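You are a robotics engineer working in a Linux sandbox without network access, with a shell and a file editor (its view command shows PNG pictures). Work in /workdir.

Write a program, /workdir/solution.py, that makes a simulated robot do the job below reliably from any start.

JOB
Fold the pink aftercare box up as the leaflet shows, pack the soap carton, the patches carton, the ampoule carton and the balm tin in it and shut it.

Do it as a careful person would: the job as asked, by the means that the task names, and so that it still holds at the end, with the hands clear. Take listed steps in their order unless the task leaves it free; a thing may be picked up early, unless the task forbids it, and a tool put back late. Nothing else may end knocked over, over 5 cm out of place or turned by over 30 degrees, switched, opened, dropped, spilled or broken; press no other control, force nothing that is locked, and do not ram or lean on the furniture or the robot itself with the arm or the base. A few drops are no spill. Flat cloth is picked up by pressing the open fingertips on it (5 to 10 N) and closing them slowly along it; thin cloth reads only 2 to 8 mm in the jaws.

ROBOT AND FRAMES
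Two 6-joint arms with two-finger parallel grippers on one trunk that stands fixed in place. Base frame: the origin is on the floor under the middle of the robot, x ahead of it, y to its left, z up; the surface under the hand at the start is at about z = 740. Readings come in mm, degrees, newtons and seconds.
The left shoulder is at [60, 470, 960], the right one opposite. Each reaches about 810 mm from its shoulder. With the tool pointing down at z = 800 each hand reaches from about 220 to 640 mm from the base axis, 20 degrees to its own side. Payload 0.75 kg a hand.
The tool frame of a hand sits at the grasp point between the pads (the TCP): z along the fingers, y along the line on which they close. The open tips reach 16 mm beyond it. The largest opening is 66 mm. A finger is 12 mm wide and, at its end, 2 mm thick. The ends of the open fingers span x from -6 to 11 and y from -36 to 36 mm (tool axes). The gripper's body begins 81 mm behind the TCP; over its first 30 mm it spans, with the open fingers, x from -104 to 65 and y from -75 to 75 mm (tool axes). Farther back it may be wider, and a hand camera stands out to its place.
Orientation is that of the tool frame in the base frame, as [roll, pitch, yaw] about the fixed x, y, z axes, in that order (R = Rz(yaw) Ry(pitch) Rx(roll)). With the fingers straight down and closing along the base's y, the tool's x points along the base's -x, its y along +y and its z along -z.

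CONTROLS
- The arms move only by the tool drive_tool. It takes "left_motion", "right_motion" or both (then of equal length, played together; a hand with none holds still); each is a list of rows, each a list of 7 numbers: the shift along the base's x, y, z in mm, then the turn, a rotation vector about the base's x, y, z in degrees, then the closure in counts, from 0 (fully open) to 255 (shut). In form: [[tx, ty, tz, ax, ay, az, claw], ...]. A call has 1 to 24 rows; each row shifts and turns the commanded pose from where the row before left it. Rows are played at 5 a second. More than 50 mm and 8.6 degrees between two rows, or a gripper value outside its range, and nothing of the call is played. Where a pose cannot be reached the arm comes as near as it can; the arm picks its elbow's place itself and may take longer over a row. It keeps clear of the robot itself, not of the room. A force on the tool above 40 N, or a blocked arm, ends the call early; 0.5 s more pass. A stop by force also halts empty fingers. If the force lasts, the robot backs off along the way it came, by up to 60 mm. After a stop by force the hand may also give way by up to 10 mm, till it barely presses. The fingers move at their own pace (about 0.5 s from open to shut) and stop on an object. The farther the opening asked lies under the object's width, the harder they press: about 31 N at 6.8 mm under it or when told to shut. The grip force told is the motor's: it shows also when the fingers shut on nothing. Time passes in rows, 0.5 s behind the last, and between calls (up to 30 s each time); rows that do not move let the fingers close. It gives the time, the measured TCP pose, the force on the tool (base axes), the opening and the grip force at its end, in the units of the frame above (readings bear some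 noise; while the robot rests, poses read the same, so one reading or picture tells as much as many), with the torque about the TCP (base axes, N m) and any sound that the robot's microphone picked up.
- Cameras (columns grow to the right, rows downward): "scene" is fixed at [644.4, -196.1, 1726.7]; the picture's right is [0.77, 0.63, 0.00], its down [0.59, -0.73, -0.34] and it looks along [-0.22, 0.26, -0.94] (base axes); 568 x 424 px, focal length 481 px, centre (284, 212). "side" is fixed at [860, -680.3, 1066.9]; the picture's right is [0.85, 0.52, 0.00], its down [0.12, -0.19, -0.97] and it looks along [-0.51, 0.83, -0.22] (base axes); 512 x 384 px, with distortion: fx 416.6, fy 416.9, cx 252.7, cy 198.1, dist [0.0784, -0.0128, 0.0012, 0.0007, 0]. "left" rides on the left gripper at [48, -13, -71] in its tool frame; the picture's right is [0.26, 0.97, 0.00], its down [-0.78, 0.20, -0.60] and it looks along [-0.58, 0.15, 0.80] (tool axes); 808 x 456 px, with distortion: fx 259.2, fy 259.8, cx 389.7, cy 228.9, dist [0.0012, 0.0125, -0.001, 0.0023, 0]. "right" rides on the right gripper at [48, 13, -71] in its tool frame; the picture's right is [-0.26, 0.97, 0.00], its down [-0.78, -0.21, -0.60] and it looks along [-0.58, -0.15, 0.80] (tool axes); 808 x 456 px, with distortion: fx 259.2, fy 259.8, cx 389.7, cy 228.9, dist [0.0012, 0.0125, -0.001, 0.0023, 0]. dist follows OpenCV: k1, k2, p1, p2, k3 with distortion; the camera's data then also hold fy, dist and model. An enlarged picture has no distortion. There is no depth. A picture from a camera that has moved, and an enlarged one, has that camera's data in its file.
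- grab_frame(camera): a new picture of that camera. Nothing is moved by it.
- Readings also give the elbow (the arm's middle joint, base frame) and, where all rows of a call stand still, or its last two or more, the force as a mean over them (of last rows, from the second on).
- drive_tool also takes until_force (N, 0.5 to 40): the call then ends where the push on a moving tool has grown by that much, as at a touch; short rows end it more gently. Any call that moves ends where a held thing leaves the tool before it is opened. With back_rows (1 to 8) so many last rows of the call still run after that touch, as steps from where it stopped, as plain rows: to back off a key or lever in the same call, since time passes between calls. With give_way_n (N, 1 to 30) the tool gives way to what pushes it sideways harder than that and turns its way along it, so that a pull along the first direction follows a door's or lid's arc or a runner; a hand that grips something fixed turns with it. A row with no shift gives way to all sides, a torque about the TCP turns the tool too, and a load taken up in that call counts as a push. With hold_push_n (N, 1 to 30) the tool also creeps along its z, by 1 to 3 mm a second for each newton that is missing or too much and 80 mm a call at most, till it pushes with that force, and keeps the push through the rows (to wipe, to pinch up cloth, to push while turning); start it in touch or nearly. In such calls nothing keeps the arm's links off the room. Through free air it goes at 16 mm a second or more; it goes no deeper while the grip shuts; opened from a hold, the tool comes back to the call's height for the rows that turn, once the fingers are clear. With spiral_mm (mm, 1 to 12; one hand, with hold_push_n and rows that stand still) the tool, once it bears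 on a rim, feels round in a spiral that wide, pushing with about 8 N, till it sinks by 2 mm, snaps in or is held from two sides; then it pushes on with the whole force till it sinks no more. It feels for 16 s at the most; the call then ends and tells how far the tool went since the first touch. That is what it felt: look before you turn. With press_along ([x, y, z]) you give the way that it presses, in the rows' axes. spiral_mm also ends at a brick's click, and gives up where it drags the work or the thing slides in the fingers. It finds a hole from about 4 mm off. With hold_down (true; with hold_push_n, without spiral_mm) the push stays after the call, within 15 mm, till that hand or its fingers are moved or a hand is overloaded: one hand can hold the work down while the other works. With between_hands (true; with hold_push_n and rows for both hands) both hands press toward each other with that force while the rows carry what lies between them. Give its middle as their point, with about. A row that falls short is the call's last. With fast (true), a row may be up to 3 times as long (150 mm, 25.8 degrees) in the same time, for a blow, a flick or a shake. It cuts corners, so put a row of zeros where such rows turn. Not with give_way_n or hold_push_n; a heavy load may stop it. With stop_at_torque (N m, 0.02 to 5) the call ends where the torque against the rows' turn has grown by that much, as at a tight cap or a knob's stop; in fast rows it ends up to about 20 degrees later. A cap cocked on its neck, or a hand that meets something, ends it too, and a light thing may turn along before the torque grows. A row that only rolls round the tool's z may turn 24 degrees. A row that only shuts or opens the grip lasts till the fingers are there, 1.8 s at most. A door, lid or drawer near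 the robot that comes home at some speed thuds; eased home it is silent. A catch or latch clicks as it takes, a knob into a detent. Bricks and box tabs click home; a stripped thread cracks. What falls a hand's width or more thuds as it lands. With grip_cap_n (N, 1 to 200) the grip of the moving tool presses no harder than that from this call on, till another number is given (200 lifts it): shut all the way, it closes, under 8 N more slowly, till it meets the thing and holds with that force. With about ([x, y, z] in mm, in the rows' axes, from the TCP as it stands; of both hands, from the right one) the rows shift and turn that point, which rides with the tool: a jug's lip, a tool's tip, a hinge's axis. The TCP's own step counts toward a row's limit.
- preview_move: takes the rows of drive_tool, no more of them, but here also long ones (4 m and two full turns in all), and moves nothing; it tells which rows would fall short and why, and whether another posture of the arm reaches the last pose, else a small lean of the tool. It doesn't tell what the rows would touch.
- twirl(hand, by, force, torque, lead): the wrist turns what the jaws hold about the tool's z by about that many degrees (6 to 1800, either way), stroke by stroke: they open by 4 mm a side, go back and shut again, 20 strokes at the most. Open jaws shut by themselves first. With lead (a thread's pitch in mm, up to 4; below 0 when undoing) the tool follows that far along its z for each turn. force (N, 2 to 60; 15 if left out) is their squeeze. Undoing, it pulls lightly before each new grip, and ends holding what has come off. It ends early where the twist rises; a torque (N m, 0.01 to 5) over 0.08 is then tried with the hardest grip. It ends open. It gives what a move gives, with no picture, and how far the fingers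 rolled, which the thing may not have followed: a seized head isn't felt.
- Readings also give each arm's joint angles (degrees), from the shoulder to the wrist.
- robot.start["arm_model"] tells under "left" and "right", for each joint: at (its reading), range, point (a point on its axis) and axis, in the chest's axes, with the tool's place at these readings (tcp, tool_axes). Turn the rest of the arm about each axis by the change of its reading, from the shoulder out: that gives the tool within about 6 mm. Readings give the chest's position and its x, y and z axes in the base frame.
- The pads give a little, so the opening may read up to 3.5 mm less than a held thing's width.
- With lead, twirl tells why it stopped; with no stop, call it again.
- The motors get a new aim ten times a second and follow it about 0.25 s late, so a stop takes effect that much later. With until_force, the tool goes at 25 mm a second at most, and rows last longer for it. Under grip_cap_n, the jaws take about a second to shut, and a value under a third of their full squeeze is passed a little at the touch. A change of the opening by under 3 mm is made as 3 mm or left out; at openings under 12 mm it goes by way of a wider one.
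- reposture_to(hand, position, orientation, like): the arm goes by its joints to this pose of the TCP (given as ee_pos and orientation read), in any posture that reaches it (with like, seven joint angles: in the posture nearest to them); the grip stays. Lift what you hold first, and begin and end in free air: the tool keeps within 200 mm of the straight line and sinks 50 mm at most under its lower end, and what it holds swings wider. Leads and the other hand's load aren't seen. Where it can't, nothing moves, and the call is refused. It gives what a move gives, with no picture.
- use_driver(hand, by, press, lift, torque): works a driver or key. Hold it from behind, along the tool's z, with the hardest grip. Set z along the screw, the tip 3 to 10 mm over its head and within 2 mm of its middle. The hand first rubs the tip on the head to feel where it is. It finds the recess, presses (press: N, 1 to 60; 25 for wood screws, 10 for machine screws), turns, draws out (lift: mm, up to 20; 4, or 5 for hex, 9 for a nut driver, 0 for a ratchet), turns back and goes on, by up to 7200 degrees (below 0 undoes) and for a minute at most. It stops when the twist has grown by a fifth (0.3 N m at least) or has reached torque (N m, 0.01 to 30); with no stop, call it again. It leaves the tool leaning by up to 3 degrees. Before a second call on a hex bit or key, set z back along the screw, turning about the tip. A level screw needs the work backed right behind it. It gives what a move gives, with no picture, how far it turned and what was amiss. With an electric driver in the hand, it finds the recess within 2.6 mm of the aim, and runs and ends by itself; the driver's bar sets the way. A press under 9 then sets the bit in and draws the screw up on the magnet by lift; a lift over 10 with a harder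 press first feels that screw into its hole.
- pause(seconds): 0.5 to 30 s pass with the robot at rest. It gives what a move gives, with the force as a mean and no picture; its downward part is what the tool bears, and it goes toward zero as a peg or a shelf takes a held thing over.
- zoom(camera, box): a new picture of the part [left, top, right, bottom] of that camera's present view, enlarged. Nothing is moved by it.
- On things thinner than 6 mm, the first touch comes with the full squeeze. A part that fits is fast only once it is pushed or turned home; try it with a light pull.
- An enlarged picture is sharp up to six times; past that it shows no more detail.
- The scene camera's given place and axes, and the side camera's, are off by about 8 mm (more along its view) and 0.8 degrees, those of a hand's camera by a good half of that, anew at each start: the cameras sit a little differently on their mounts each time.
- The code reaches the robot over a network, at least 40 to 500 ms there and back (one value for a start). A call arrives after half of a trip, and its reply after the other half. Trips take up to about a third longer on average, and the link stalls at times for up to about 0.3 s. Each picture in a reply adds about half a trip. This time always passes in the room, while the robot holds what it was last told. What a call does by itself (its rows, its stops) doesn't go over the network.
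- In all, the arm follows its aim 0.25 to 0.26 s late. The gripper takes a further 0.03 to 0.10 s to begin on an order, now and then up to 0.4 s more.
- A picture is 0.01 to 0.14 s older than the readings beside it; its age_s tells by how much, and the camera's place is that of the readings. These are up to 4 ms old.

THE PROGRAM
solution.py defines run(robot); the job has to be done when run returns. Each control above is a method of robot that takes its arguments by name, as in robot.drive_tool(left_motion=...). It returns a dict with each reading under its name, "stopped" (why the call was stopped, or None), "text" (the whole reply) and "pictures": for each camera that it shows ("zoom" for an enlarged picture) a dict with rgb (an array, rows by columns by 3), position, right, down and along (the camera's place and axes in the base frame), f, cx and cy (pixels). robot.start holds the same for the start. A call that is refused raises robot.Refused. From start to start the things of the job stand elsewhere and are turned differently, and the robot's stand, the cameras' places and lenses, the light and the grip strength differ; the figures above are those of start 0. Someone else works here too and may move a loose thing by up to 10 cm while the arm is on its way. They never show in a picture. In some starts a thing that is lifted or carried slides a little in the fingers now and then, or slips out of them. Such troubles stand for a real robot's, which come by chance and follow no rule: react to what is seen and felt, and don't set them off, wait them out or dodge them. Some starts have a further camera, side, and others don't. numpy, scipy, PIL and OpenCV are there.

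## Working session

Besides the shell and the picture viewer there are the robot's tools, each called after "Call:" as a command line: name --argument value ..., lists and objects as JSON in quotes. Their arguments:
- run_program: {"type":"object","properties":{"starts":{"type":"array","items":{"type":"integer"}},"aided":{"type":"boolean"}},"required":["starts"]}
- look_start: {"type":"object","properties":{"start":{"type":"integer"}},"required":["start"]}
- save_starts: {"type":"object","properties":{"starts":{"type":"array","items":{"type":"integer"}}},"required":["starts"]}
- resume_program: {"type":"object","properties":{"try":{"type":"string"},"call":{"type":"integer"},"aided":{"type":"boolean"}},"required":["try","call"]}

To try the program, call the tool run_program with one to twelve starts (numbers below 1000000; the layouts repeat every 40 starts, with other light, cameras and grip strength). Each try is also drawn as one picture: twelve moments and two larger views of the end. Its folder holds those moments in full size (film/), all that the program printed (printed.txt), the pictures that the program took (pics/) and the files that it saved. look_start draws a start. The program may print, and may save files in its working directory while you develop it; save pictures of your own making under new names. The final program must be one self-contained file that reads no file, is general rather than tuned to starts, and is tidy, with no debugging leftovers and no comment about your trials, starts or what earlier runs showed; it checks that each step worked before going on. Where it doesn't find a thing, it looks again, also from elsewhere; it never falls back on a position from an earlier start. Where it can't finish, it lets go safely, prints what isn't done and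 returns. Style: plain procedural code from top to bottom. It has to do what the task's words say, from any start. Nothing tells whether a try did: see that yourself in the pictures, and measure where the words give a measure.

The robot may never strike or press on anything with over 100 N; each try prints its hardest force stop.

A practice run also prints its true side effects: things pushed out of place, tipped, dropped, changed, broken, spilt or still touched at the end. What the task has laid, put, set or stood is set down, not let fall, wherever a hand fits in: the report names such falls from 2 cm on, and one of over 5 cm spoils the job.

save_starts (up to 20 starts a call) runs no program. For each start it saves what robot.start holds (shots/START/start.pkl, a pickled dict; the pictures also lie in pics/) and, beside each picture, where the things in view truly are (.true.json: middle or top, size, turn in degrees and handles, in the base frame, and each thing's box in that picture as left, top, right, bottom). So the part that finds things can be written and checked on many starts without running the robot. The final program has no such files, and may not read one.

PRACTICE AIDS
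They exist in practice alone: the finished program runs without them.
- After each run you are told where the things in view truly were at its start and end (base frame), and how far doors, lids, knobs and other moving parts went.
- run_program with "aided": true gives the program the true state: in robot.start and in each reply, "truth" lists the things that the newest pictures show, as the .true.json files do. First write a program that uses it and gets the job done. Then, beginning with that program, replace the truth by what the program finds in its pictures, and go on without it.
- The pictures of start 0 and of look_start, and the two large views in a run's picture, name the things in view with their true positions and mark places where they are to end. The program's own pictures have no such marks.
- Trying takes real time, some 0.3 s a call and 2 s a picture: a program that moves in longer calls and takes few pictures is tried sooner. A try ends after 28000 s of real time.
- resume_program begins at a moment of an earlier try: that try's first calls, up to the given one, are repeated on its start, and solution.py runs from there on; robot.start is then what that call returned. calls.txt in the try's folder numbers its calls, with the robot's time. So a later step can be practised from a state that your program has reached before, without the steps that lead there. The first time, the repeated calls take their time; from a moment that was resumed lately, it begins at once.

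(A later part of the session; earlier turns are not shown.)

```bash
cd /workdir; cat prog/a_geometry.py prog/b_vision.py
```

```text
"""Folds the pink mailer box, packs the four items into it and shuts it.

Lengths are in mm, forces in N, and angles in degrees unless they are joint angles (radians).
The box frame has its origin under the middle of the box's floor, x to the right, y toward the
lid and z up. The hand cameras are fitted to a model of the hinged card; that gives the box frame
as the looking arm sees it, and the angle of every crease.
"""
import re
from collections import namedtuple

import cv2
import numpy as np
from scipy.ndimage import map_coordinates
from scipy.spatial.transform import Rotation

HANDS = ('left', 'right')
TABLE = 740.0
UP = np.array([0.0, 0.0, 1.0])

state = {}   # the robot, its newest readings and what is known of the box and the items
arms = {}    # for each hand: kinematics, calibration and where it was last sent


class Trouble(Exception):
    """A step did not work out."""


# ---------------------------------------------------------------- geometry

def unit(v):
    v = np.asarray(v, float)
    return v / np.linalg.norm(v)


def sind(a):
    return np.sin(np.radians(a))


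def cosd(a):
    return np.cos(np.radians(a))


def rotation(vector):
    """The matrix of a rotation vector (radians)."""
    angle = np.sqrt(vector @ vector)
    if angle < 1e-12:
        return np.eye(3)
    x, y, z = vector / angle
    K = np.array([[0, -z, y], [z, 0, -x], [-y, x, 0]])
    return np.eye(3) + np.sin(angle) * K + (1 - np.cos(angle)) * K @ K


def rotation_vector(R):
    return Rotation.from_matrix(R).as_rotvec()


def turned(axis, degrees):
    return rotation(np.radians(degrees) * np.asarray(axis, float))


def orthonormal(columns):
    U, _, Vt = np.linalg.svd(np.array(columns, float).T)
    return U @ Vt


def tool_axes(z, x):
    """The tool's orientation with its fingers along z and its x axis as near to x as can be."""
    z = unit(z)
    x = unit(np.asarray(x, float) - z * np.dot(x, z))
    return np.array([x, np.cross(z, x), z]).T


def lean(toward_x, toward_y):
    """The direction of fingers that point down, and by these angles toward x and y."""
    return unit([np.tan(np.radians(toward_x)), np.tan(np.radians(toward_y)), -1])


def flat_frame(x, y, yaw):
    return turned(UP, yaw), np.array([x, y, TABLE])


def yaw_of(R):
    return np.degrees(np.arctan2(R[1, 0], R[0, 0]))


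# ---------------------------------------------------------------- arm kinematics

JOINTS = [0, 1, 3, 4, 5, 6]   # the readings hold one more joint, which never moves


def arm_model(start, hand):
    model = start['arm_model'][hand]
    chest = np.array([0, 0, 960.0])
    return dict(at=np.radians(model['at'])[JOINTS], range=np.radians(model['range'])[JOINTS],
                point=np.array(model['point'])[JOINTS] + chest,
                axis=np.array([unit(model['axis'][j]) for j in JOINTS]),
                tcp=np.array(model['tcp']) + chest, R=orthonormal(model['tool_axes']))


def chain(model, q):
    """The tool's place and orientation, the Jacobian and a point on each joint's axis."""
    R, t = np.eye(3), np.zeros(3)
    axes, points = np.empty((6, 3)), np.empty((6, 3))
    for j, (axis, point) in enumerate(zip(model['axis'], model['point'])):
        axes[j], points[j] = R @ axis, R @ point + t
        turn = rotation(axis * (q[j] - model['at'][j]))
        t = t + R @ (point - turn @ point)
        R = R @ turn
    p = R @ model['tcp'] + t
    return p, R @ model['R'], np.vstack([np.cross(axes, p - points).T, axes.T]), points


def solve_joints(model, p, R, q):
    """The joint angles near q that give this pose, and by how much they miss it."""
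    q = np.array(q, float)
    weight = np.array([1, 1, 1, 200, 200, 200.0])
    for _ in range(60):
        p_now, R_now, J, _ = chain(model, q)
        error = np.r_[p - p_now, rotation_vector(R @ R_now.T)] * weight
        if np.abs(error).max() < 0.01:
            break
        J = J * weight[:, None]
        step = np.linalg.solve(J.T @ J + 4 * np.eye(6), J.T @ error)
        q = np.clip(q + step * min(1, 0.4 / np.abs(step).max()), *model['range'].T)
    return q, np.linalg.norm(error)


def gravity_torque(model, q):
    """What the arm's own weight puts on each joint, in N m."""
    p, R, J, at = chain(model, q)
    masses = [(0.8, (at[1] + at[2]) / 2, 2), (0.45, (at[2] + at[3]) / 2, 3),
              (0.45, 0.7 * at[4] + 0.3 * at[3], 4), (0.15, at[5], 5),
              (0.75, p - 115 * R[:, 2] - 10 * R[:, 0], 6)]
    torque = np.zeros(6)
    for mass, centre, n in masses:
        arm = centre - at[:n]
        torque[:n] += 9.81e-3 * mass * (J[4, :n] * arm[:, 0] - J[3, :n] * arm[:, 1])
    return torque


# ---------------------------------------------------------------- the card

CARD = 2.5


def both_halves(half):
    return half + [(-x, y) for x, y in half[::-1]]


def mirrored(outline):
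    return [(-x, y) for x, y in outline[::-1]]


def ear_outline(sx, sy):
    points = [(88.9, 63.3), (134.2, 63.3), (134.2, 102.5), (124.3, 122.1), (88.9, 122.1)]
    return [(sx * x, sy * y) for x, y in points][::sx * sy]


SIDE = [(86.5, -63.3), (136.2, -63.3), (136.2, 63.3), (86.5, 63.3)]
WING = [(82.2, 124.3), (90, 126), (98.7, 131.8), (107, 141), (116.3, 155.6), (123.8, 171.1),
        (123.8, 217.2), (82.2, 234.2)]

# name: (parent, a point on the crease, the direction away from the crease, outline when flat)
PANELS = {
    'floor': (None, None, None, both_halves([(86.5, -66.5), (86.5, 66.5)])),
    'left side': ('floor', (-86.5, 0), (-1, 0), mirrored(SIDE)),
    'right side': ('floor', (86.5, 0), (1, 0), SIDE),
    'left front ear': ('left side', (0, -63.3), (0, -1), ear_outline(-1, -1)),
    'right front ear': ('right side', (0, -63.3), (0, -1), ear_outline(1, -1)),
    'left back ear': ('left side', (0, 63.3), (0, 1), ear_outline(-1, 1)),
    'right back ear': ('right side', (0, 63.3), (0, 1), ear_outline(1, 1)),
    'front wall': ('floor', (0, -66.5), (0, -1), both_halves([(87.3, -117.7), (87.3, -66.5)])),
    'wall top': ('front wall', (0, -117.7), (0, -1), both_halves([(83, -124.5), (83, -117.7)])),
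    'inner wall': ('wall top', (0, -124.5), (0, -1), both_halves(
        [(29.5, -173), (32.3, -176), (62.3, -176), (65, -173), (80, -173), (83, -124.5)])),
    'back wall': ('floor', (0, 66.5), (0, 1), both_halves([(85.8, 66.5), (85.8, 117.5)])),
    'lid': ('back wall', (0, 117.5), (0, 1), both_halves([(82.2, 117.5), (82.2, 240.7)])),
    'left wing': ('lid', (-82.2, 0), (-1, 0), mirrored(WING)),
    'right wing': ('lid', (82.2, 0), (1, 0), WING),
    'flap': ('lid', (0, 240.7), (0, 1), both_halves([(76.3, 240.7), (64.7, 283.7)])),
}
NAMES = list(PANELS)
CREASE_AXIS = {name: np.cross([*panel[2], 0], UP) for name, panel in PANELS.items() if panel[0]}


def ancestry(name):
    return [name] + ancestry(PANELS[name][0]) if name else []


# MOVES_WITH[i, j]: panel i moves when crease j is folded
MOVES_WITH = np.array([[other in ancestry(name) for other in NAMES] for name in NAMES])


def panel_frames(angles):
    """For each panel, the rotation and shift that take its flat points into the box frame."""
    R, t = np.empty((len(NAMES), 3, 3)), np.empty((len(NAMES), 3))
    R[0], t[0] = np.eye(3), UP * CARD / 2
    for i, name in enumerate(NAMES[1:], 1):
        parent, point = NAMES.index(PANELS[name][0]), np.array([*PANELS[name][1], 0])
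        fold = turned(CREASE_AXIS[name], angles[name])
        R[i], t[i] = R[parent] @ fold, t[parent] + R[parent] @ (point - fold @ point)
    return R, t


def blank_map():
    """A map of the flat blank at 4 pixels a mm that holds each panel's number, else -1."""
    numbers = np.full((2000, 1200), -1, np.int16)
    for i, panel in enumerate(PANELS.values()):
        corners = np.round((np.array(panel[3]) + (150, 200)) * 4).astype(np.int32)
        cv2.fillPoly(numbers, [corners], i)
    return numbers


BLANK_MAP = blank_map()


def panel_at(xy):
    column = np.clip((xy[..., 0] + 150) * 4 + 0.5, 0, 1199).astype(int)
    row = np.clip((xy[..., 1] + 200) * 4 + 0.5, 0, 1999).astype(int)
    return BLANK_MAP[row, column]


def outline_samples():
    """Points along all outlines: their panel, flat place, outward normal, and whether it is a cut."""
    panel, place, normal = [], [], []
    for i, (_, _, _, outline) in enumerate(PANELS.values()):
        for a, b in zip(np.array(outline, float), np.roll(outline, -1, axis=0)):
            length = np.linalg.norm(b - a)
            if length < 7.5:
                continue
            along = (b - a) / length
            for s in np.linspace(2.5, length - 2.5, int(length / 4) + 1):
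                panel.append(i)
                place.append([*(a + s * along), 0])
                normal.append([along[1], -along[0], 0])
    place, normal = np.array(place), np.array(normal)
    return np.array(panel), place, normal, panel_at(place + normal) < 0


def face_samples():
    """Points all over the faces: their panel and flat place."""
    place = np.array([(x, y, 0) for x in np.arange(-132, 133, 12.0) for y in np.arange(-170, 283, 12.0)])
    panel = panel_at(place)
    return panel[panel >= 0], place[panel >= 0]


EDGE_PANEL, EDGE_PLACE, EDGE_NORMAL, EDGE_CUT = outline_samples()
FACE_PANEL, FACE_PLACE = face_samples()


def placed(frames, panel, points):
    return np.einsum('nij,nj->ni', frames[0][panel], points) + frames[1][panel]


def first_hit(frames, eye, rays, panels=range(len(NAMES))):
    """The number of the panel that each ray from the eye meets first, else -1."""
    hit, depth = np.full(len(rays), -1), np.full(len(rays), np.inf)
    for i in panels:
        origin, way = (eye - frames[1][i]) @ frames[0][i], rays @ frames[0][i]
        s = (np.sign(origin[2]) * CARD / 2 - origin[2]) / (way[:, 2] + 1e-9)
        nearer = (s > 0) & (s < depth) & (panel_at(origin[:2] + s[:, None] * way[:, :2]) == i)
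        hit[nearer], depth[nearer] = i, s[nearer]
    return hit


# ---------------------------------------------------------------- pictures

def to_pixels(view, points):
    """Where points given in the camera's axes show, and whether they lie within the picture."""
    depth = np.maximum(points[..., 2], 1.0)
    x, y = np.clip(points[..., 0] / depth, -3, 3), np.clip(points[..., 1] / depth, -3, 3)
    k1, k2, p1, p2, k3 = view['dist']
    r2 = x * x + y * y
    radial = 1 + r2 * (k1 + r2 * (k2 + r2 * k3))
    u = view['f'] * (x * radial + 2 * p1 * x * y + p2 * (r2 + 2 * x * x)) + view['cx']
    v = view['fy'] * (y * radial + 2 * p2 * x * y + p1 * (r2 + 2 * y * y)) + view['cy']
    height, width = view['rgb'].shape[:2]
    inside = (points[..., 2] > 15) & (r2 < 3.6) & (u > 3) & (u < width - 4) & (v > 3) & (v < height - 4)
    return np.stack([u, v], -1), inside


def to_rays(view, pixels):
    matrix = np.array([[view['f'], 0, view['cx']], [0, view['fy'], view['cy']], [0, 0, 1]])
    xy = cv2.undistortPoints(np.asarray(pixels, float).reshape(-1, 1, 2), matrix, view['dist'])[:, 0]
    return np.c_[xy, np.ones(len(xy))]


def sample(image, pixels):
    return map_coordinates(image, [pixels[..., 1], pixels[..., 0]], order=1, mode='nearest')


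def make_view(picture, R, t):
    """A picture with its camera's axes and place, and the maps that the fits work on."""
    view = dict(rgb=picture['rgb'], R=R, t=t, f=picture['f'], fy=picture.get('fy', picture['f']),
                cx=picture['cx'], cy=picture['cy'], dist=np.array(picture.get('dist', [0.0] * 5), float))
    smooth = cv2.GaussianBlur(picture['rgb'].astype(np.float32), (0, 0), 0.8)
    red, green, blue = np.moveaxis(smooth, 2, 0)
    view['light'] = light = smooth.max(2)
    # red clips first in a bright picture; on card and wood alike it lies a third above green
    red = np.maximum(red, green * (1 + np.clip(np.minimum(red - 246, (256 - green) / 3) / 20, 0, 0.33)) * (red > 246))
    # about 0.7 for the card, lit or shaded, and about 0 for wood and greys
    colour = red - smooth.min(2)
    view['pink'] = np.clip((red + blue - 2 * green) / (colour + 15), 0, 0.8) * (blue < red)
    view['card'] = np.clip((view['pink'] - 0.35) / 0.15, -1, 1)
    view['open'] = np.ones_like(light)
    # the robot's own dark parts hide what is behind them
    dark = (light < 0.48 * np.percentile(light, 85)) & (cv2.blur(colour, (5, 5)) < 0.3 * light + 4)
    hide(view, cv2.morphologyEx(dark.astype(np.uint8), cv2.MORPH_OPEN, np.ones((9, 9), np.uint8)))
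    return view


def hide(view, mask):
    """Takes these pixels, and a margin round them, out of the fits."""
    view['open'] *= 1 - cv2.dilate(mask, np.ones((7, 7), np.uint8))
    view['card'] *= view['open']


def find_steps(image, valid, pixels, normals, reach):
    """Along each normal, the offset and the size of the best drop in the image within the reach."""
    s = np.arange(-reach - 1.5, reach + 1.6, 0.5)
    line = pixels[:, None] + normals[:, None] * s[:, None]
    value, usable = sample(image, line), sample(valid, line) > 0.99
    drop = np.maximum(value[:, :-6] - value[:, 6:], 0) * (usable[:, :-6] & usable[:, 6:])
    s = s[3:-3]
    best = np.argmax(drop * (1 - 0.5 * (s / reach) ** 2), 1)
    weight = drop ** 2 * np.exp(-0.5 * ((s - s[best][:, None]) / 1.5) ** 2) + 1e-12
    return (weight * s).sum(1) / weight.sum(1), drop[np.arange(len(best)), best]


def edge_normals(view, points, along, outward):
    """Pixels of edge points (camera axes), whether they show, and the edges' normals in the picture."""
    pixels, inside = to_pixels(view, points)
    tangent = to_pixels(view, points + 0.5 * along)[0] - pixels
    normals = tangent[:, ::-1] * (1, -1) / (np.linalg.norm(tangent, axis=1)[:, None] + 1e-9)
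    side = ((to_pixels(view, points + 0.5 * outward)[0] - pixels) * normals).sum(1)
    return pixels, inside, normals * np.sign(side)[:, None]


def normal_gradient(view, points, normals):
    """How far an edge shifts in the picture, across itself, per mm that its point moves."""
    pixels = to_pixels(view, points)[0]
    return np.stack([((to_pixels(view, points + 0.1 * step)[0] - pixels) * normals).sum(1) * 10
                     for step in np.eye(3)], 1)


def robust_step(J, offset, weight, reach, stiffness, moved):
    """The step that best explains the edges' offsets, heeding outliers little, with a pull back to the start.

    Returns it with its information matrix and what is left of each offset.
    """
    step = np.zeros(len(moved))
    for k in range(5):
        heed = weight / (1 + ((offset - J @ step) / max(0.8, reach / (1 + k))) ** 2)
        information = J.T @ (J * heed[:, None]) + np.diag(stiffness)
        step = np.linalg.solve(information, J.T @ (heed * offset) - stiffness * moved)
    return step, information, offset - J @ step


# ---------------------------------------------------------------- seeing the box

def camera_in(box, view):
    return box[0].T @ view['R'], (view['t'] - box[1]) @ box[0]


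def box_edges(view, box, frames):
    """The edge points at which pink should give way to something else in this view."""
    R, eye = camera_in(box, view)
    face = frames[0][EDGE_PANEL, :, 2]
    outward = np.einsum('nij,nj->ni', frames[0][EDGE_PANEL], EDGE_NORMAL)
    points = placed(frames, EDGE_PANEL, EDGE_PLACE)
    sight = eye - points
    sight /= np.linalg.norm(sight, axis=1)[:, None]
    facing = (sight * face).sum(1)
    points = points + face * np.sign(facing)[:, None] * CARD / 2
    pixels, inside, normals = edge_normals(view, (points - eye) @ R, np.cross(face, outward) @ R, outward @ R)
    keep = inside & (np.abs(facing) > 0.12) & (sample(view['open'], pixels) > 0.99)
    if not keep.any():
        return points[keep], pixels[keep], normals[keep], EDGE_PANEL[keep]
    points, pixels, normals, panel = points[keep], pixels[keep], normals[keep], EDGE_PANEL[keep]
    cut_shows = (EDGE_CUT & ((sight * outward).sum(1) > 0.4))[keep]
    within = first_hit(frames, eye, to_rays(view, pixels - 2 * normals) @ R.T)
    beyond = first_hit(frames, eye, to_rays(view, pixels + 5 * normals) @ R.T)
    keep = (within == panel) & ((beyond < 0) | cut_shows)
    return points[keep], pixels[keep], normals[keep], panel[keep]


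def search_box(view, box, angles, shift, turn, unsure=()):
    """The box frame, within this shift and turn on the table, that best matches the pink.

    Panels that move with the unsure creases are left out.
    """
    frames = panel_frames(angles)
    sure = ~MOVES_WITH[:, [NAMES.index(name) for name in unsure]].any(1)
    faces = placed(frames, FACE_PANEL, FACE_PLACE)[sure[FACE_PANEL]]
    rim = placed(frames, EDGE_PANEL, EDGE_PLACE + 6 * EDGE_NORMAL)[sure[EDGE_PANEL]][::2]
    centre = faces.mean(0) * (1, 1, 0)
    for step, thin in ((12, 3), (5, 1), (2, 1)):
        R, eye = camera_in(box, view)
        clear = rim[first_hit(frames, eye, rim - eye) < 0]
        points = np.vstack([faces, clear])[::thin]
        sign = np.r_[np.ones(len(faces)), -np.ones(len(clear))][::thin]
        card = cv2.GaussianBlur(view['card'], (0, 0), step / 3)
        offsets = np.arange(-(shift // step), shift // step + 1) * step
        shifts = np.array([(x, y, 0) for x in offsets for y in offsets], float)
        best = (-np.inf, None, None)
        for yaw in np.arange(-(turn // (step / 2.5)), turn // (step / 2.5) + 1) * step / 2.5:
            moved = (points - centre) @ turned(UP, yaw).T + centre
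            pixels, inside = to_pixels(view, ((moved - eye) @ R)[None] + (shifts @ R)[:, None])
            pixels = (pixels * inside[..., None] + 0.5).astype(int)
            match = card[pixels[..., 1], pixels[..., 0]] * inside * sign
            score = np.where(match < 0, 3 * match, match).sum(1)
            score -= 0.3 * np.minimum(np.linalg.norm(shifts, axis=1) + 2.5 * abs(yaw), 30) / thin
            if score.max() > best[0]:
                best = (score.max(), yaw, shifts[score.argmax()])
        spin = turned(UP, best[1])
        box = (box[0] @ spin, box[1] + box[0] @ (best[2] + centre - spin @ centre))
        shift, turn = step + 3, step / 2.5 + 1.3
    return box


def pixel_grid(view, box):
    """Rays through a coarse grid of pixels, in the box frame, and how pink each of them is."""
    height, width = view['card'].shape
    v, u = np.mgrid[4:height:7, 4:width:7].reshape(2, -1)
    known = view['open'][v, u] > 0
    u, v = u[known], v[known]
    return to_rays(view, np.c_[u, v]) @ camera_in(box, view)[0].T, view['card'][v, u]


def search_angle(view, box, angles, name, span):
    """The angle of this crease, within the span of its present value, that best explains the view."""
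    eye = camera_in(box, view)[1]
    rays, card = pixel_grid(view, box)
    moving = MOVES_WITH[:, NAMES.index(name)]
    free = first_hit(panel_frames(angles), eye, rays, np.flatnonzero(~moving)) < 0
    rays, card = rays[free], card[free]
    tries = np.arange(max(-6, angles[name] - span), angles[name] + span + 0.1, 2.5)
    scores = []
    for angle in tries:
        frames = panel_frames({**angles, name: angle})
        covered = card[first_hit(frames, eye, rays, np.flatnonzero(moving)) >= 0].sum()
        _, pixels, normals, panel = box_edges(view, box, frames)
        mine = moving[panel]
        drop = find_steps(view['pink'], view['open'], pixels[mine], normals[mine], 3)[1]
        scores.append(covered + 3 * (np.minimum(drop, 0.4) - 0.1).sum() - abs(angle - angles[name]) / span)
    return tries[np.argmax(scores)]


def fit_box(view, box, angles, doubt, sway):
    """Fits the box frame and the creases to the card's edges.

    doubt gives the spread of each crease that may be fitted, sway that of the frame's height and tilt.
    Returns the frame, the angles, their spreads and the number and share of the edge points found.
    """
    names = list(doubt)
    index = [NAMES.index(name) for name in names]
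    angles, (R, t) = dict(angles), box
    stiffness = 1 / np.array([8, 8, sway[0], sway[1], sway[1], 3] + [doubt[name] for name in names]) ** 2
    moved = np.zeros(len(stiffness))
    for reach in (20, 14, 9, 6, 4, 3, 3) if sway[0] > 5 else (10, 7, 4, 3, 3):
        frames = panel_frames(angles)
        points, pixels, normals, panel = box_edges(view, (R, t), frames)
        if len(points) < 10:
            return dict(box=(R, t), angles=angles, spread=dict(doubt), found=0, share=0.0, sure=np.inf)
        offset, drop = find_steps(view['pink'], view['open'], pixels, normals, reach)
        R_camera, eye = camera_in((R, t), view)
        gradient = normal_gradient(view, (points - eye) @ R_camera, normals) @ R_camera.T
        columns = [gradient, np.radians(np.cross(points, gradient))]
        for name, j in zip(names, index):
            lever = points - frames[0][j] @ [*PANELS[name][1], 0] - frames[1][j]
            swing = np.cross(frames[0][j] @ CREASE_AXIS[name], lever)
            columns.append((np.radians((swing * gradient).sum(1)) * MOVES_WITH[panel, j])[:, None])
        step, information, miss = robust_step(np.hstack(columns), offset, 0.25 * (drop > 0.15), reach, stiffness, moved)
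        moved += step
        R, t = R @ rotation(np.radians(step[3:6])), t + R @ step[:3]
        for name, change in zip(names, step[6:]):
            angles[name] += change
    covariance = np.linalg.inv(information)
    spread = np.sqrt(np.diag(covariance))
    found = (drop > 0.15) & (np.abs(miss) < 2)
    return dict(box=(R, t), angles=angles, spread=dict(zip(names, spread[6:])), found=int(found.sum()),
                share=found.mean(), sure=max(spread[0], spread[1]), covariance=covariance[:6, :6])
```

```bash
cd /workdir; cat prog/c_motion.py prog/d_looking.py
```

```text
# ---------------------------------------------------------------- moving

# p and R: the tool in the base frame; width: the gap between the tips; load: the force and torque
# that it is to exert; squeeze: how far under that width the jaws are told to shut
Pose = namedtuple('Pose', 'p R width load squeeze')

BASE = (np.eye(3), np.zeros(3))
OPEN = 66.0
SHUT = 66.0   # as a squeeze: all the way
TIP = np.array([4.0, 0.0, 16.0])   # the middle of the shut tips, in the tool's axes
SHOULDER = {'left': np.array([60, 470, 960.0]), 'right': np.array([60, -470, 960.0])}

# The joints are soft, so each command leads its aim by what the joint will fall short.
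SAG = np.radians([0, 0.15, 0.1, 0.6, 0.55, 0])            # per N m of the arm's own weight
YIELD = np.radians([0.72, 0.22, 0.27, 1.5, 0.62, 5])      # per N m of load
FRICTION = np.radians([0.24, 0.8, 0.6, 0.2, 0.2, 0.42])   # against the way it moves

# The looks refine one estimate: each joint's lasting offset from its reading (degrees), a nudge
# on top of it that holds only near the present posture, and the box's x, y and yaw.
OFFSETS = {'left': slice(0, 6), 'right': slice(6, 12)}
NUDGES = {'left': slice(12, 18), 'right': slice(18, 24)}
PLACE = slice(24, 27)
OFFSET_SPREAD = (1, 0.5, 0.5, 2, 1.5, 2)
NUDGE_SPREAD = (0.15, 0.2, 0.3, 0.25, 0.3, 0.3)


def reading(hand, name):
    return state['readings'][f'{hand}_{name}']


def read_pose(hand):
    R = Rotation.from_euler('xyz', reading(hand, 'orientation'), degrees=True).as_matrix()
    return np.array(reading(hand, 'ee_pos')), R


def read_joints(hand):
    q = np.radians(reading(hand, 'joint angles'))[JOINTS]
    return solve_joints(arms[hand]['model'], *read_pose(hand), q)[0]


def joint_error(hand):
    """By how much the joints truly stand off their readings."""
    return np.radians(state['estimate'][OFFSETS[hand]] + state['estimate'][NUDGES[hand]])


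def true_joints(hand):
    return read_joints(hand) + joint_error(hand)


def forget(part, spread):
    """Makes this part of the estimate as uncertain as the spread says."""
    covariance = state['covariance']
    covariance[part], covariance[:, part] = 0, 0
    covariance[part, part] = np.diag(np.square(spread))


def tip_offset(width, finger):
    """A fingertip in the tool's axes: finger is 1 or -1, along the tool's y, or 0 for the middle."""
    return TIP + (0, finger * width / 2, 0)


def pose(tip, z, x, width=0.0, finger=0, push=(0, 0, 0), squeeze=0.0, frame=None):
    """The pose that puts a fingertip at this place, fingers along z, and pushes there with that force.

    Places and directions are in the box frame, unless another is given.
    """
    R_frame, t_frame = frame or state['box']
    R, force = R_frame @ tool_axes(z, x), R_frame @ push
    offset = R @ tip_offset(width, finger)
    return Pose(t_frame + R_frame @ tip - offset, R, width, np.r_[force, np.cross(offset, force)] / 1000, squeeze)


def reaching_pose(hand, tip, width=0.0, push=(0, 0, 0), least=0):
    """The pose that puts the tips at this point of the base frame, leaning as far as the reach demands."""
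    outward = (tip - SHOULDER[hand]) * (1, 1, 0)
    tilt = max(least, np.degrees(np.arcsin(np.clip((np.linalg.norm(outward) - 560) / 221, 0, 0.7))))
    z = sind(tilt) * unit(outward) - cosd(tilt) * UP
    return pose(tip + UP * 5 * sind(tilt), z, -outward, width, push=push, frame=BASE)


def tip_now(hand, finger=0):
    """Where a fingertip is, in the box frame."""
    p, R = chain(arms[hand]['model'], true_joints(hand))[:2]
    tip = p + R @ tip_offset(reading(hand, 'gripper_width'), finger)
    return (tip - state['box'][1]) @ state['box'][0]


def commands_for(hand, path, speed, rows=None):
    """The poses and claw counts to command, five a second, so that the hand follows this path."""
    arm, commands = arms[hand], []
    for end in path:
        start = arm['aim']
        turn = rotation_vector(end.R @ start.R.T)
        seconds = max(np.linalg.norm(end.p - start.p) / speed, np.degrees(np.linalg.norm(turn)) / 35,
                      abs(end.width - start.width) / min(120, 0.7 * speed),
                      100 * np.linalg.norm(end.load[:3] - start.load[:3]))
        count = rows or max(1, int(np.ceil(5 * seconds - 0.001)))
        for share in np.arange(1, count + 1) / count:
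            q, miss = solve_joints(arm['model'], start.p + share * (end.p - start.p),
                                   rotation(share * turn) @ start.R, arm['q'])
            if miss > 1:
                raise Trouble(f'the {hand} hand cannot reach a pose')
            load = start.load + share * (end.load - start.load)
            loaded = q - joint_error(hand) + YIELD * (chain(arm['model'], q)[2].T @ load)
            arm['way'] = np.clip(arm['way'] + np.degrees(loaded - arm['loaded']) / 0.15, -1, 1)
            arm['q'], arm['loaded'] = q, loaded
            arm['command'] = loaded - SAG * gravity_torque(arm['model'], q) + FRICTION * arm['way']
            asked = start.width + share * (end.width - start.width) - end.squeeze
            commands.append((*chain(arm['model'], arm['command'])[:2], round(255 * np.clip(1 - asked / OPEN, 0, 1))))
        arm['aim'] = end
    return commands


def take_stock(hand):
    """Lets the next move begin where the hand has got to."""
    arm = arms[hand]
    arm['q'] = arm['loaded'] = true_joints(hand)
    arm['aim'] = Pose(*chain(arm['model'], arm['q'])[:2], reading(hand, 'gripper_width'), np.zeros(6), 0)


def play(commands, **options):
    """Sends the commanded poses to the robot as rows of steps."""
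    first, count = 0, max(len(poses) for poses in commands.values())
    while first < count:
        motions = {}
        for hand, poses in commands.items():
            p, R = arms[hand]['sent']
            rows = motions[f'{hand}_motion'] = []
            for i in range(first, min(count, first + 24)):
                p_next, R_next, claw = poses[min(i, len(poses) - 1)]
                step = np.r_[p_next - p, np.degrees(rotation_vector(R_next @ R.T))]
                step /= max(1, np.linalg.norm(step[:3]) / 49, np.linalg.norm(step[3:]) / 8.5)
                rows.append([*step.tolist(), int(claw)])
                p, R = p + step[:3], rotation(np.radians(step[3:])) @ R
            arms[hand]['sent'] = p, R
        state['readings'] = state['robot'].drive_tool(**motions, **options)
        stopped = state['readings']['stopped']
        if not stopped:
            first += 24
            continue
        for hand in commands:
            arms[hand].update(sent=read_pose(hand), adrift=True)
        if 'left the tool' not in stopped:
            for hand in commands:
                take_stock(hand)
            raise Trouble(stopped)
        first += max(0, int(re.search(r'row (\d+)', stopped).group(1)) - 1)


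def go(speed=120, cap=None, **paths):
    """Moves one hand or both through poses, at that many mm a second, with the grip capped."""
    options = {'grip_cap_n': cap} if cap else {}
    play({hand: commands_for(hand, path if isinstance(path, list) else [path], speed)
          for hand, path in paths.items()}, **options)


def wait(seconds):
    state['readings'] = state['robot'].pause(seconds=seconds)


def set_command(hand, p, R):
    """Gives the arm an absolute pose, from which later rows count. For free air only."""
    angles = Rotation.from_matrix(R).as_euler('xyz', degrees=True)
    state['readings'] = state['robot'].reposture_to(hand=hand, position=p.tolist(), orientation=angles.tolist(),
                                                    like=reading(hand, 'joint angles'))
    arms[hand].update(sent=(p, R), adrift=False)


def resync(hand):
    """After a stop the robot counts its rows from a pose that is known only roughly."""
    if arms[hand]['adrift']:
        set_command(hand, *arms[hand]['sent'])


def posture(hand, target):
    """The joint angles for this pose with the forearm and the wrist rolled least, and their miss."""
    side = 1 if hand == 'left' else -1
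    tries = [solve_joints(arms[hand]['model'], target.p, target.R, [0.7 * side, 0.5, 1.6, forearm, 1.0, wrist])
             for forearm in (0, -1.2, 1.2) for wrist in (-2, 0, 2)]
    return min(tries, key=lambda found: 100 * found[1] + np.abs(found[0]) @ (0, 0, 0, 1, 0, 0.3) + 5 * (found[0][4] < 0))


def within_reach(hand, target):
    """Whether the arm gets there easily, with the hand clear of the robot's stand."""
    q, miss = posture(hand, target)
    return miss < 1 and q[2] > 0.45 and 0.25 < q[4] < 2.1 and target.p[0] > 205


def travel(hand, target):
    """Goes through free air by the joints, which keeps clear of the wrist's singularity."""
    arm = arms[hand]
    start, (end, miss) = arm['q'], posture(hand, target)
    if miss > 1:
        raise Trouble(f'the {hand} hand cannot reach a pose')
    steps = int(np.abs(end - start).max() / 0.1) + 2
    state['estimate'][NUDGES[hand]] = 0
    forget(NUDGES[hand], NUDGE_SPREAD)
    go(200, **{hand: [Pose(*chain(arm['model'], q)[:2], target.width, np.zeros(6), target.squeeze)
                      for q in np.linspace(start, end, steps + 1)[1:]]})


def rise(hand, height):
    """Lifts the tips straight up to this height over the table, if they are lower."""
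    aim = arms[hand]['aim']
    lowest = min((aim.p + aim.R @ tip_offset(aim.width, finger))[2] for finger in (1, -1))
    if lowest < TABLE + height:
        go(**{hand: aim._replace(p=aim.p + UP * (TABLE + height - lowest), load=np.zeros(6))})
    resync(hand)


def park(hand):
    side = 1 if hand == 'left' else -1
    travel(hand, Pose(np.array([330, 280 * side, 1000.0]), tool_axes(-UP, (-1, 0, 0)), OPEN, np.zeros(6), 0))


def start_up(robot):
    state.update(robot=robot, readings=robot.start, estimate=np.zeros(27), covariance=np.zeros((27, 27)),
                 angles=dict.fromkeys(NAMES[1:], 0.0))
    for hand in HANDS:
        side = 1 if hand == 'left' else -1
        arm = arms[hand] = dict(model=arm_model(robot.start, hand), way=np.zeros(6))
        forget(OFFSETS[hand], OFFSET_SPREAD)
        p, R = np.array([330, 280 * side, 1000.0]), tool_axes(-UP, (-1, 0, 0))
        set_command(hand, p, R)
        arm['q'] = arm['loaded'] = read_joints(hand)
        arm['aim'] = Pose(p, R, OPEN, np.zeros(6), 0)
        arm['mount'] = (orthonormal([(0.256 * side, 0.9667, 0), (-0.7757, 0.2053 * side, -0.5968),
                                     (-0.5769, 0.1527 * side, 0.8024)]), np.array([48, -12.4 * side, -71.0]))


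# ---------------------------------------------------------------- looking with the hands

# The finger on the tool's +y side, with y counted from half the opening: three straight stretches
# of its outline as the hand's camera sees it (both ends, and the way out), and its bulk.
FINGER_OUTLINE = [((9.2, 2.5, 14), (13.2, 11.1, -6), (1, 0.3, 0.3)),
                  ((6.9, -0.5, 16), (1.1, -0.5, 16), (0, -1, 0.3)),
                  ((-1.9, -0.2, 13), (-16.7, 3.8, -29), (-0.5, -1, 0))]
FINGER_BULK = np.array([(8.8, -0.5, 16), (-0.8, -0.5, 16), (8.8, 1.6, 16), (18, 22, -30), (-17, 4, -30),
                        (-23, 5.5, -47), (-23, 26, -47), (24, 26, -47)])


def hand_view(hand):
    """A new picture from this hand's camera, with the fingers taken out of it."""
    picture = state['robot'].grab_frame(camera=hand)['pictures'][hand]
    p, R = chain(arms[hand]['model'], true_joints(hand))[:2]
    R_mount, t_mount = arms[hand]['mount']
    view = make_view(picture, R @ R_mount, p + R @ t_mount)
    mask = np.zeros(view['open'].shape, np.uint8)
    for finger in (1, -1):
        points = (FINGER_BULK + (0, reading(hand, 'gripper_width') / 2, 0)) * (1, finger, 1)
        pixels = to_pixels(view, (points - t_mount) @ R_mount)[0]
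        cv2.fillConvexPoly(mask, cv2.convexHull(np.round(pixels).astype(np.int32)), 1)
    hide(view, mask)
    return view


def fit_mount(hand, view):
    """Finds how the camera sits on the hand from the outline of the open fingers."""
    points, along, outward = [], [], []
    for finger in (1, -1):
        for a, b, out in FINGER_OUTLINE:
            line = (np.linspace(a, b, 11) + (0, OPEN / 2, 0)) * (1, finger, 1)
            points += list(line)
            along += [unit(line[1] - line[0])] * len(line)
            outward += [np.multiply(out, (1, finger, 1))] * len(line)
    points, along, outward = np.array(points), np.array(along), np.array(outward)
    R0, t0 = arms[hand]['mount']
    normals = edge_normals(view, (points - t0) @ R0, along @ R0, outward @ R0)[2]
    shifts = np.mgrid[-16:17:2, -16:17:2, -16:17:2].reshape(3, -1).T
    pixels = to_pixels(view, (points - t0 - shifts[:, None]) @ R0)[0]
    light = np.log(view['light'] + 20)
    contrast = np.clip(sample(light, pixels + 4 * normals) - sample(light, pixels - 4 * normals), -1, 0.8)
    change = np.r_[shifts[contrast.sum(1).argmax()], np.zeros(3)]
    stiffness = 1 / np.array([5, 5, 5, 0.3, 0.3, 0.3]) ** 2
    for reach in (7, 4, 3, 3):
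        R, t = rotation(np.radians(change[3:])) @ R0, t0 + change[:3]
        pixels, _, normals = edge_normals(view, (points - t) @ R, along @ R, outward @ R)
        offset, rise = find_steps(-view['light'], np.ones_like(light), pixels, normals, reach)
        gradient = normal_gradient(view, (points - t) @ R, normals) @ R.T
        J = -np.c_[gradient, np.radians(np.cross(points - t, gradient))]
        step, _, miss = robust_step(J, offset, 1.0 * (rise > 25), reach, stiffness, change)
        change += step
    if np.mean((rise > 25) & (np.abs(miss) < 1)) < 0.8:
        return False
    arms[hand]['mount'] = rotation(np.radians(change[3:])) @ R0, t0 + change[:3]
    return True


def facing_pose(hand, target, distance, forward, sideways, roll):
    """The pose whose camera has this point in the clear, at that distance.

    The fingers lean away from the shoulder and to the left by these angles, and are rolled about their line.
    """
    outward = unit((target - SHOULDER[hand]) * (1, 1, 0))
    z = np.array([outward, np.cross(UP, outward), UP]).T @ lean(forward, sideways)
    R = tool_axes(z, turned(UP, roll) @ -outward)
    eye = target - distance * R @ unit((-0.28, 0, 1))
    return Pose(eye - R @ (48, 0, -71), R, OPEN, np.zeros(6), 0)


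def weigh_in(hand, fit, still):
    """Refines the estimate by one sighting of the box, which must lie flat on the table.

    still says that the box has not been touched since the last look. Returns whether the sighting made sense.
    """
    R, t = fit['box']
    if not still:
        forget(PLACE, (30, 30, 15))
    box = state['box'] if still else flat_frame(t[0], t[1], yaw_of(R))
    p, _, J, _ = chain(arms[hand]['model'], true_joints(hand))
    H = np.zeros((6, 27))
    H[:, OFFSETS[hand]] = H[:, NUDGES[hand]] = np.vstack([np.radians(J[:3] + np.cross(J[3:].T, t - p).T), J[3:]])
    H[[0, 1, 5], PLACE] = -np.eye(3)
    miss = np.r_[t - box[1], np.degrees(rotation_vector(R @ box[0].T))]
    axes = np.kron(np.eye(2), R)
    noise = 0.25 * axes @ fit['covariance'] @ axes.T + np.diag([0.1] * 3 + [0.005] * 3)
    trust = np.linalg.inv(H @ state['covariance'] @ H.T + noise)
    if miss @ trust @ miss > 60:
        return still and weigh_in(hand, fit, False)
    gain = state['covariance'] @ H.T @ trust
    state['estimate'][PLACE] = *box[1][:2], yaw_of(box[0])
    state['estimate'] -= gain @ miss
    state['covariance'] -= gain @ H @ state['covariance']
    state['box'] = flat_frame(*state['estimate'][PLACE])
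    return True


def see_box(view, doubt, shift, turn, sway=(3.0, 1.0)):
    """Searches the view for the box and the doubtful creases (name: span), and fits it all."""
    angles = dict(state['angles'])
    box = search_box(view, state['box'], angles, shift, turn, doubt)
    for name, span in doubt.items():
        angles[name] = search_angle(view, box, angles, name, span)
    spreads = {name: 2.0 if abs(angles[name]) > 3 else 0.7 for name in angles} | dict.fromkeys(doubt, 6.0)
    return fit_box(view, box, angles, spreads, sway)


def look(hand, doubt=None, still=False):
    """Finds the box and the doubtful creases with this hand's camera. Returns whether it did."""
    wait(0.5)
    view = hand_view(hand)
    sway = (3.0, 1.0) if state['calibrated'] else (12.0, 4.0)
    for shift, turn in ((12, 5), (125, 45)):
        fit = see_box(view, doubt or {}, shift, turn, sway)
        if fit['found'] >= 30 and fit['share'] > 0.7 and fit['sure'] < 5 and weigh_in(hand, fit, still):
            state['angles'] = fit['angles']
            return True
    return False


# distance, forward lean, sideways lean and roll for looks from afar
FAR_VIEWS = {'left': [(340, 0, 0, -20), (260, 0, 30, -70), (340, 20, -30, -70), (280, 0, 15, 20), (300, 20, -30, -35)],
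             'right': [(260, 20, 0, 35), (340, 35, 30, 35), (300, 30, -15, 0), (260, 35, 15, -20)]}


def far_views(hand):
    """Takes the hand to each of its views from afar that it can reach."""
    for view in FAR_VIEWS[hand]:
        target = state['box'][1] + state['box'][0] @ ((0, 30, 0) if hand == 'left' else (20, -20, 0))
        target = facing_pose(hand, target, *view)
        if within_reach(hand, target):
            travel(hand, target)
            yield


def find_box(hand, doubt=None):
    """Looks for the box from afar, from one place after another."""
    rise(hand, 150)
    if not any(look(hand, doubt) for _ in far_views(hand)):
        raise Trouble('the box is not to be seen')


def box_shift(frame):
    """How far the box lies from this frame, in mm; a degree of turn counts as 2 mm."""
    return max(np.linalg.norm(state['box'][1] - frame[1]), 2 * abs(yaw_of(frame[0].T @ state['box'][0])))


def approach(hand, hover, doubt=None, still=False):
    """Takes the hand to hover(), a pose over the box, and looks, till the box lies where it was thought."""
    for _ in range(4):
        before = state['box']
        travel(hand, hover())
        if not look(hand, doubt, still):
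            find_box(hand, doubt)
        elif box_shift(before) < 20:
            return
    raise Trouble('the box is not to be seen from near')


def calibrate():
    """Finds the blank, how each camera sits on its hand, and the offsets of the joints."""
    state.update(box=flat_frame(340, 125, -45), calibrated=False)
    for hand in HANDS:
        mounted, seen = False, 0
        for _ in far_views(hand):
            wait(0.5)
            mounted = mounted or fit_mount(hand, hand_view(hand))
            seen += mounted and look(hand, still=seen > 0 or hand == 'right')
        park(hand)
        if seen < 2:
            raise Trouble(f'the {hand} camera does not find the blank')
        forget(OFFSETS[hand], np.zeros(6))
    state['calibrated'] = True
```

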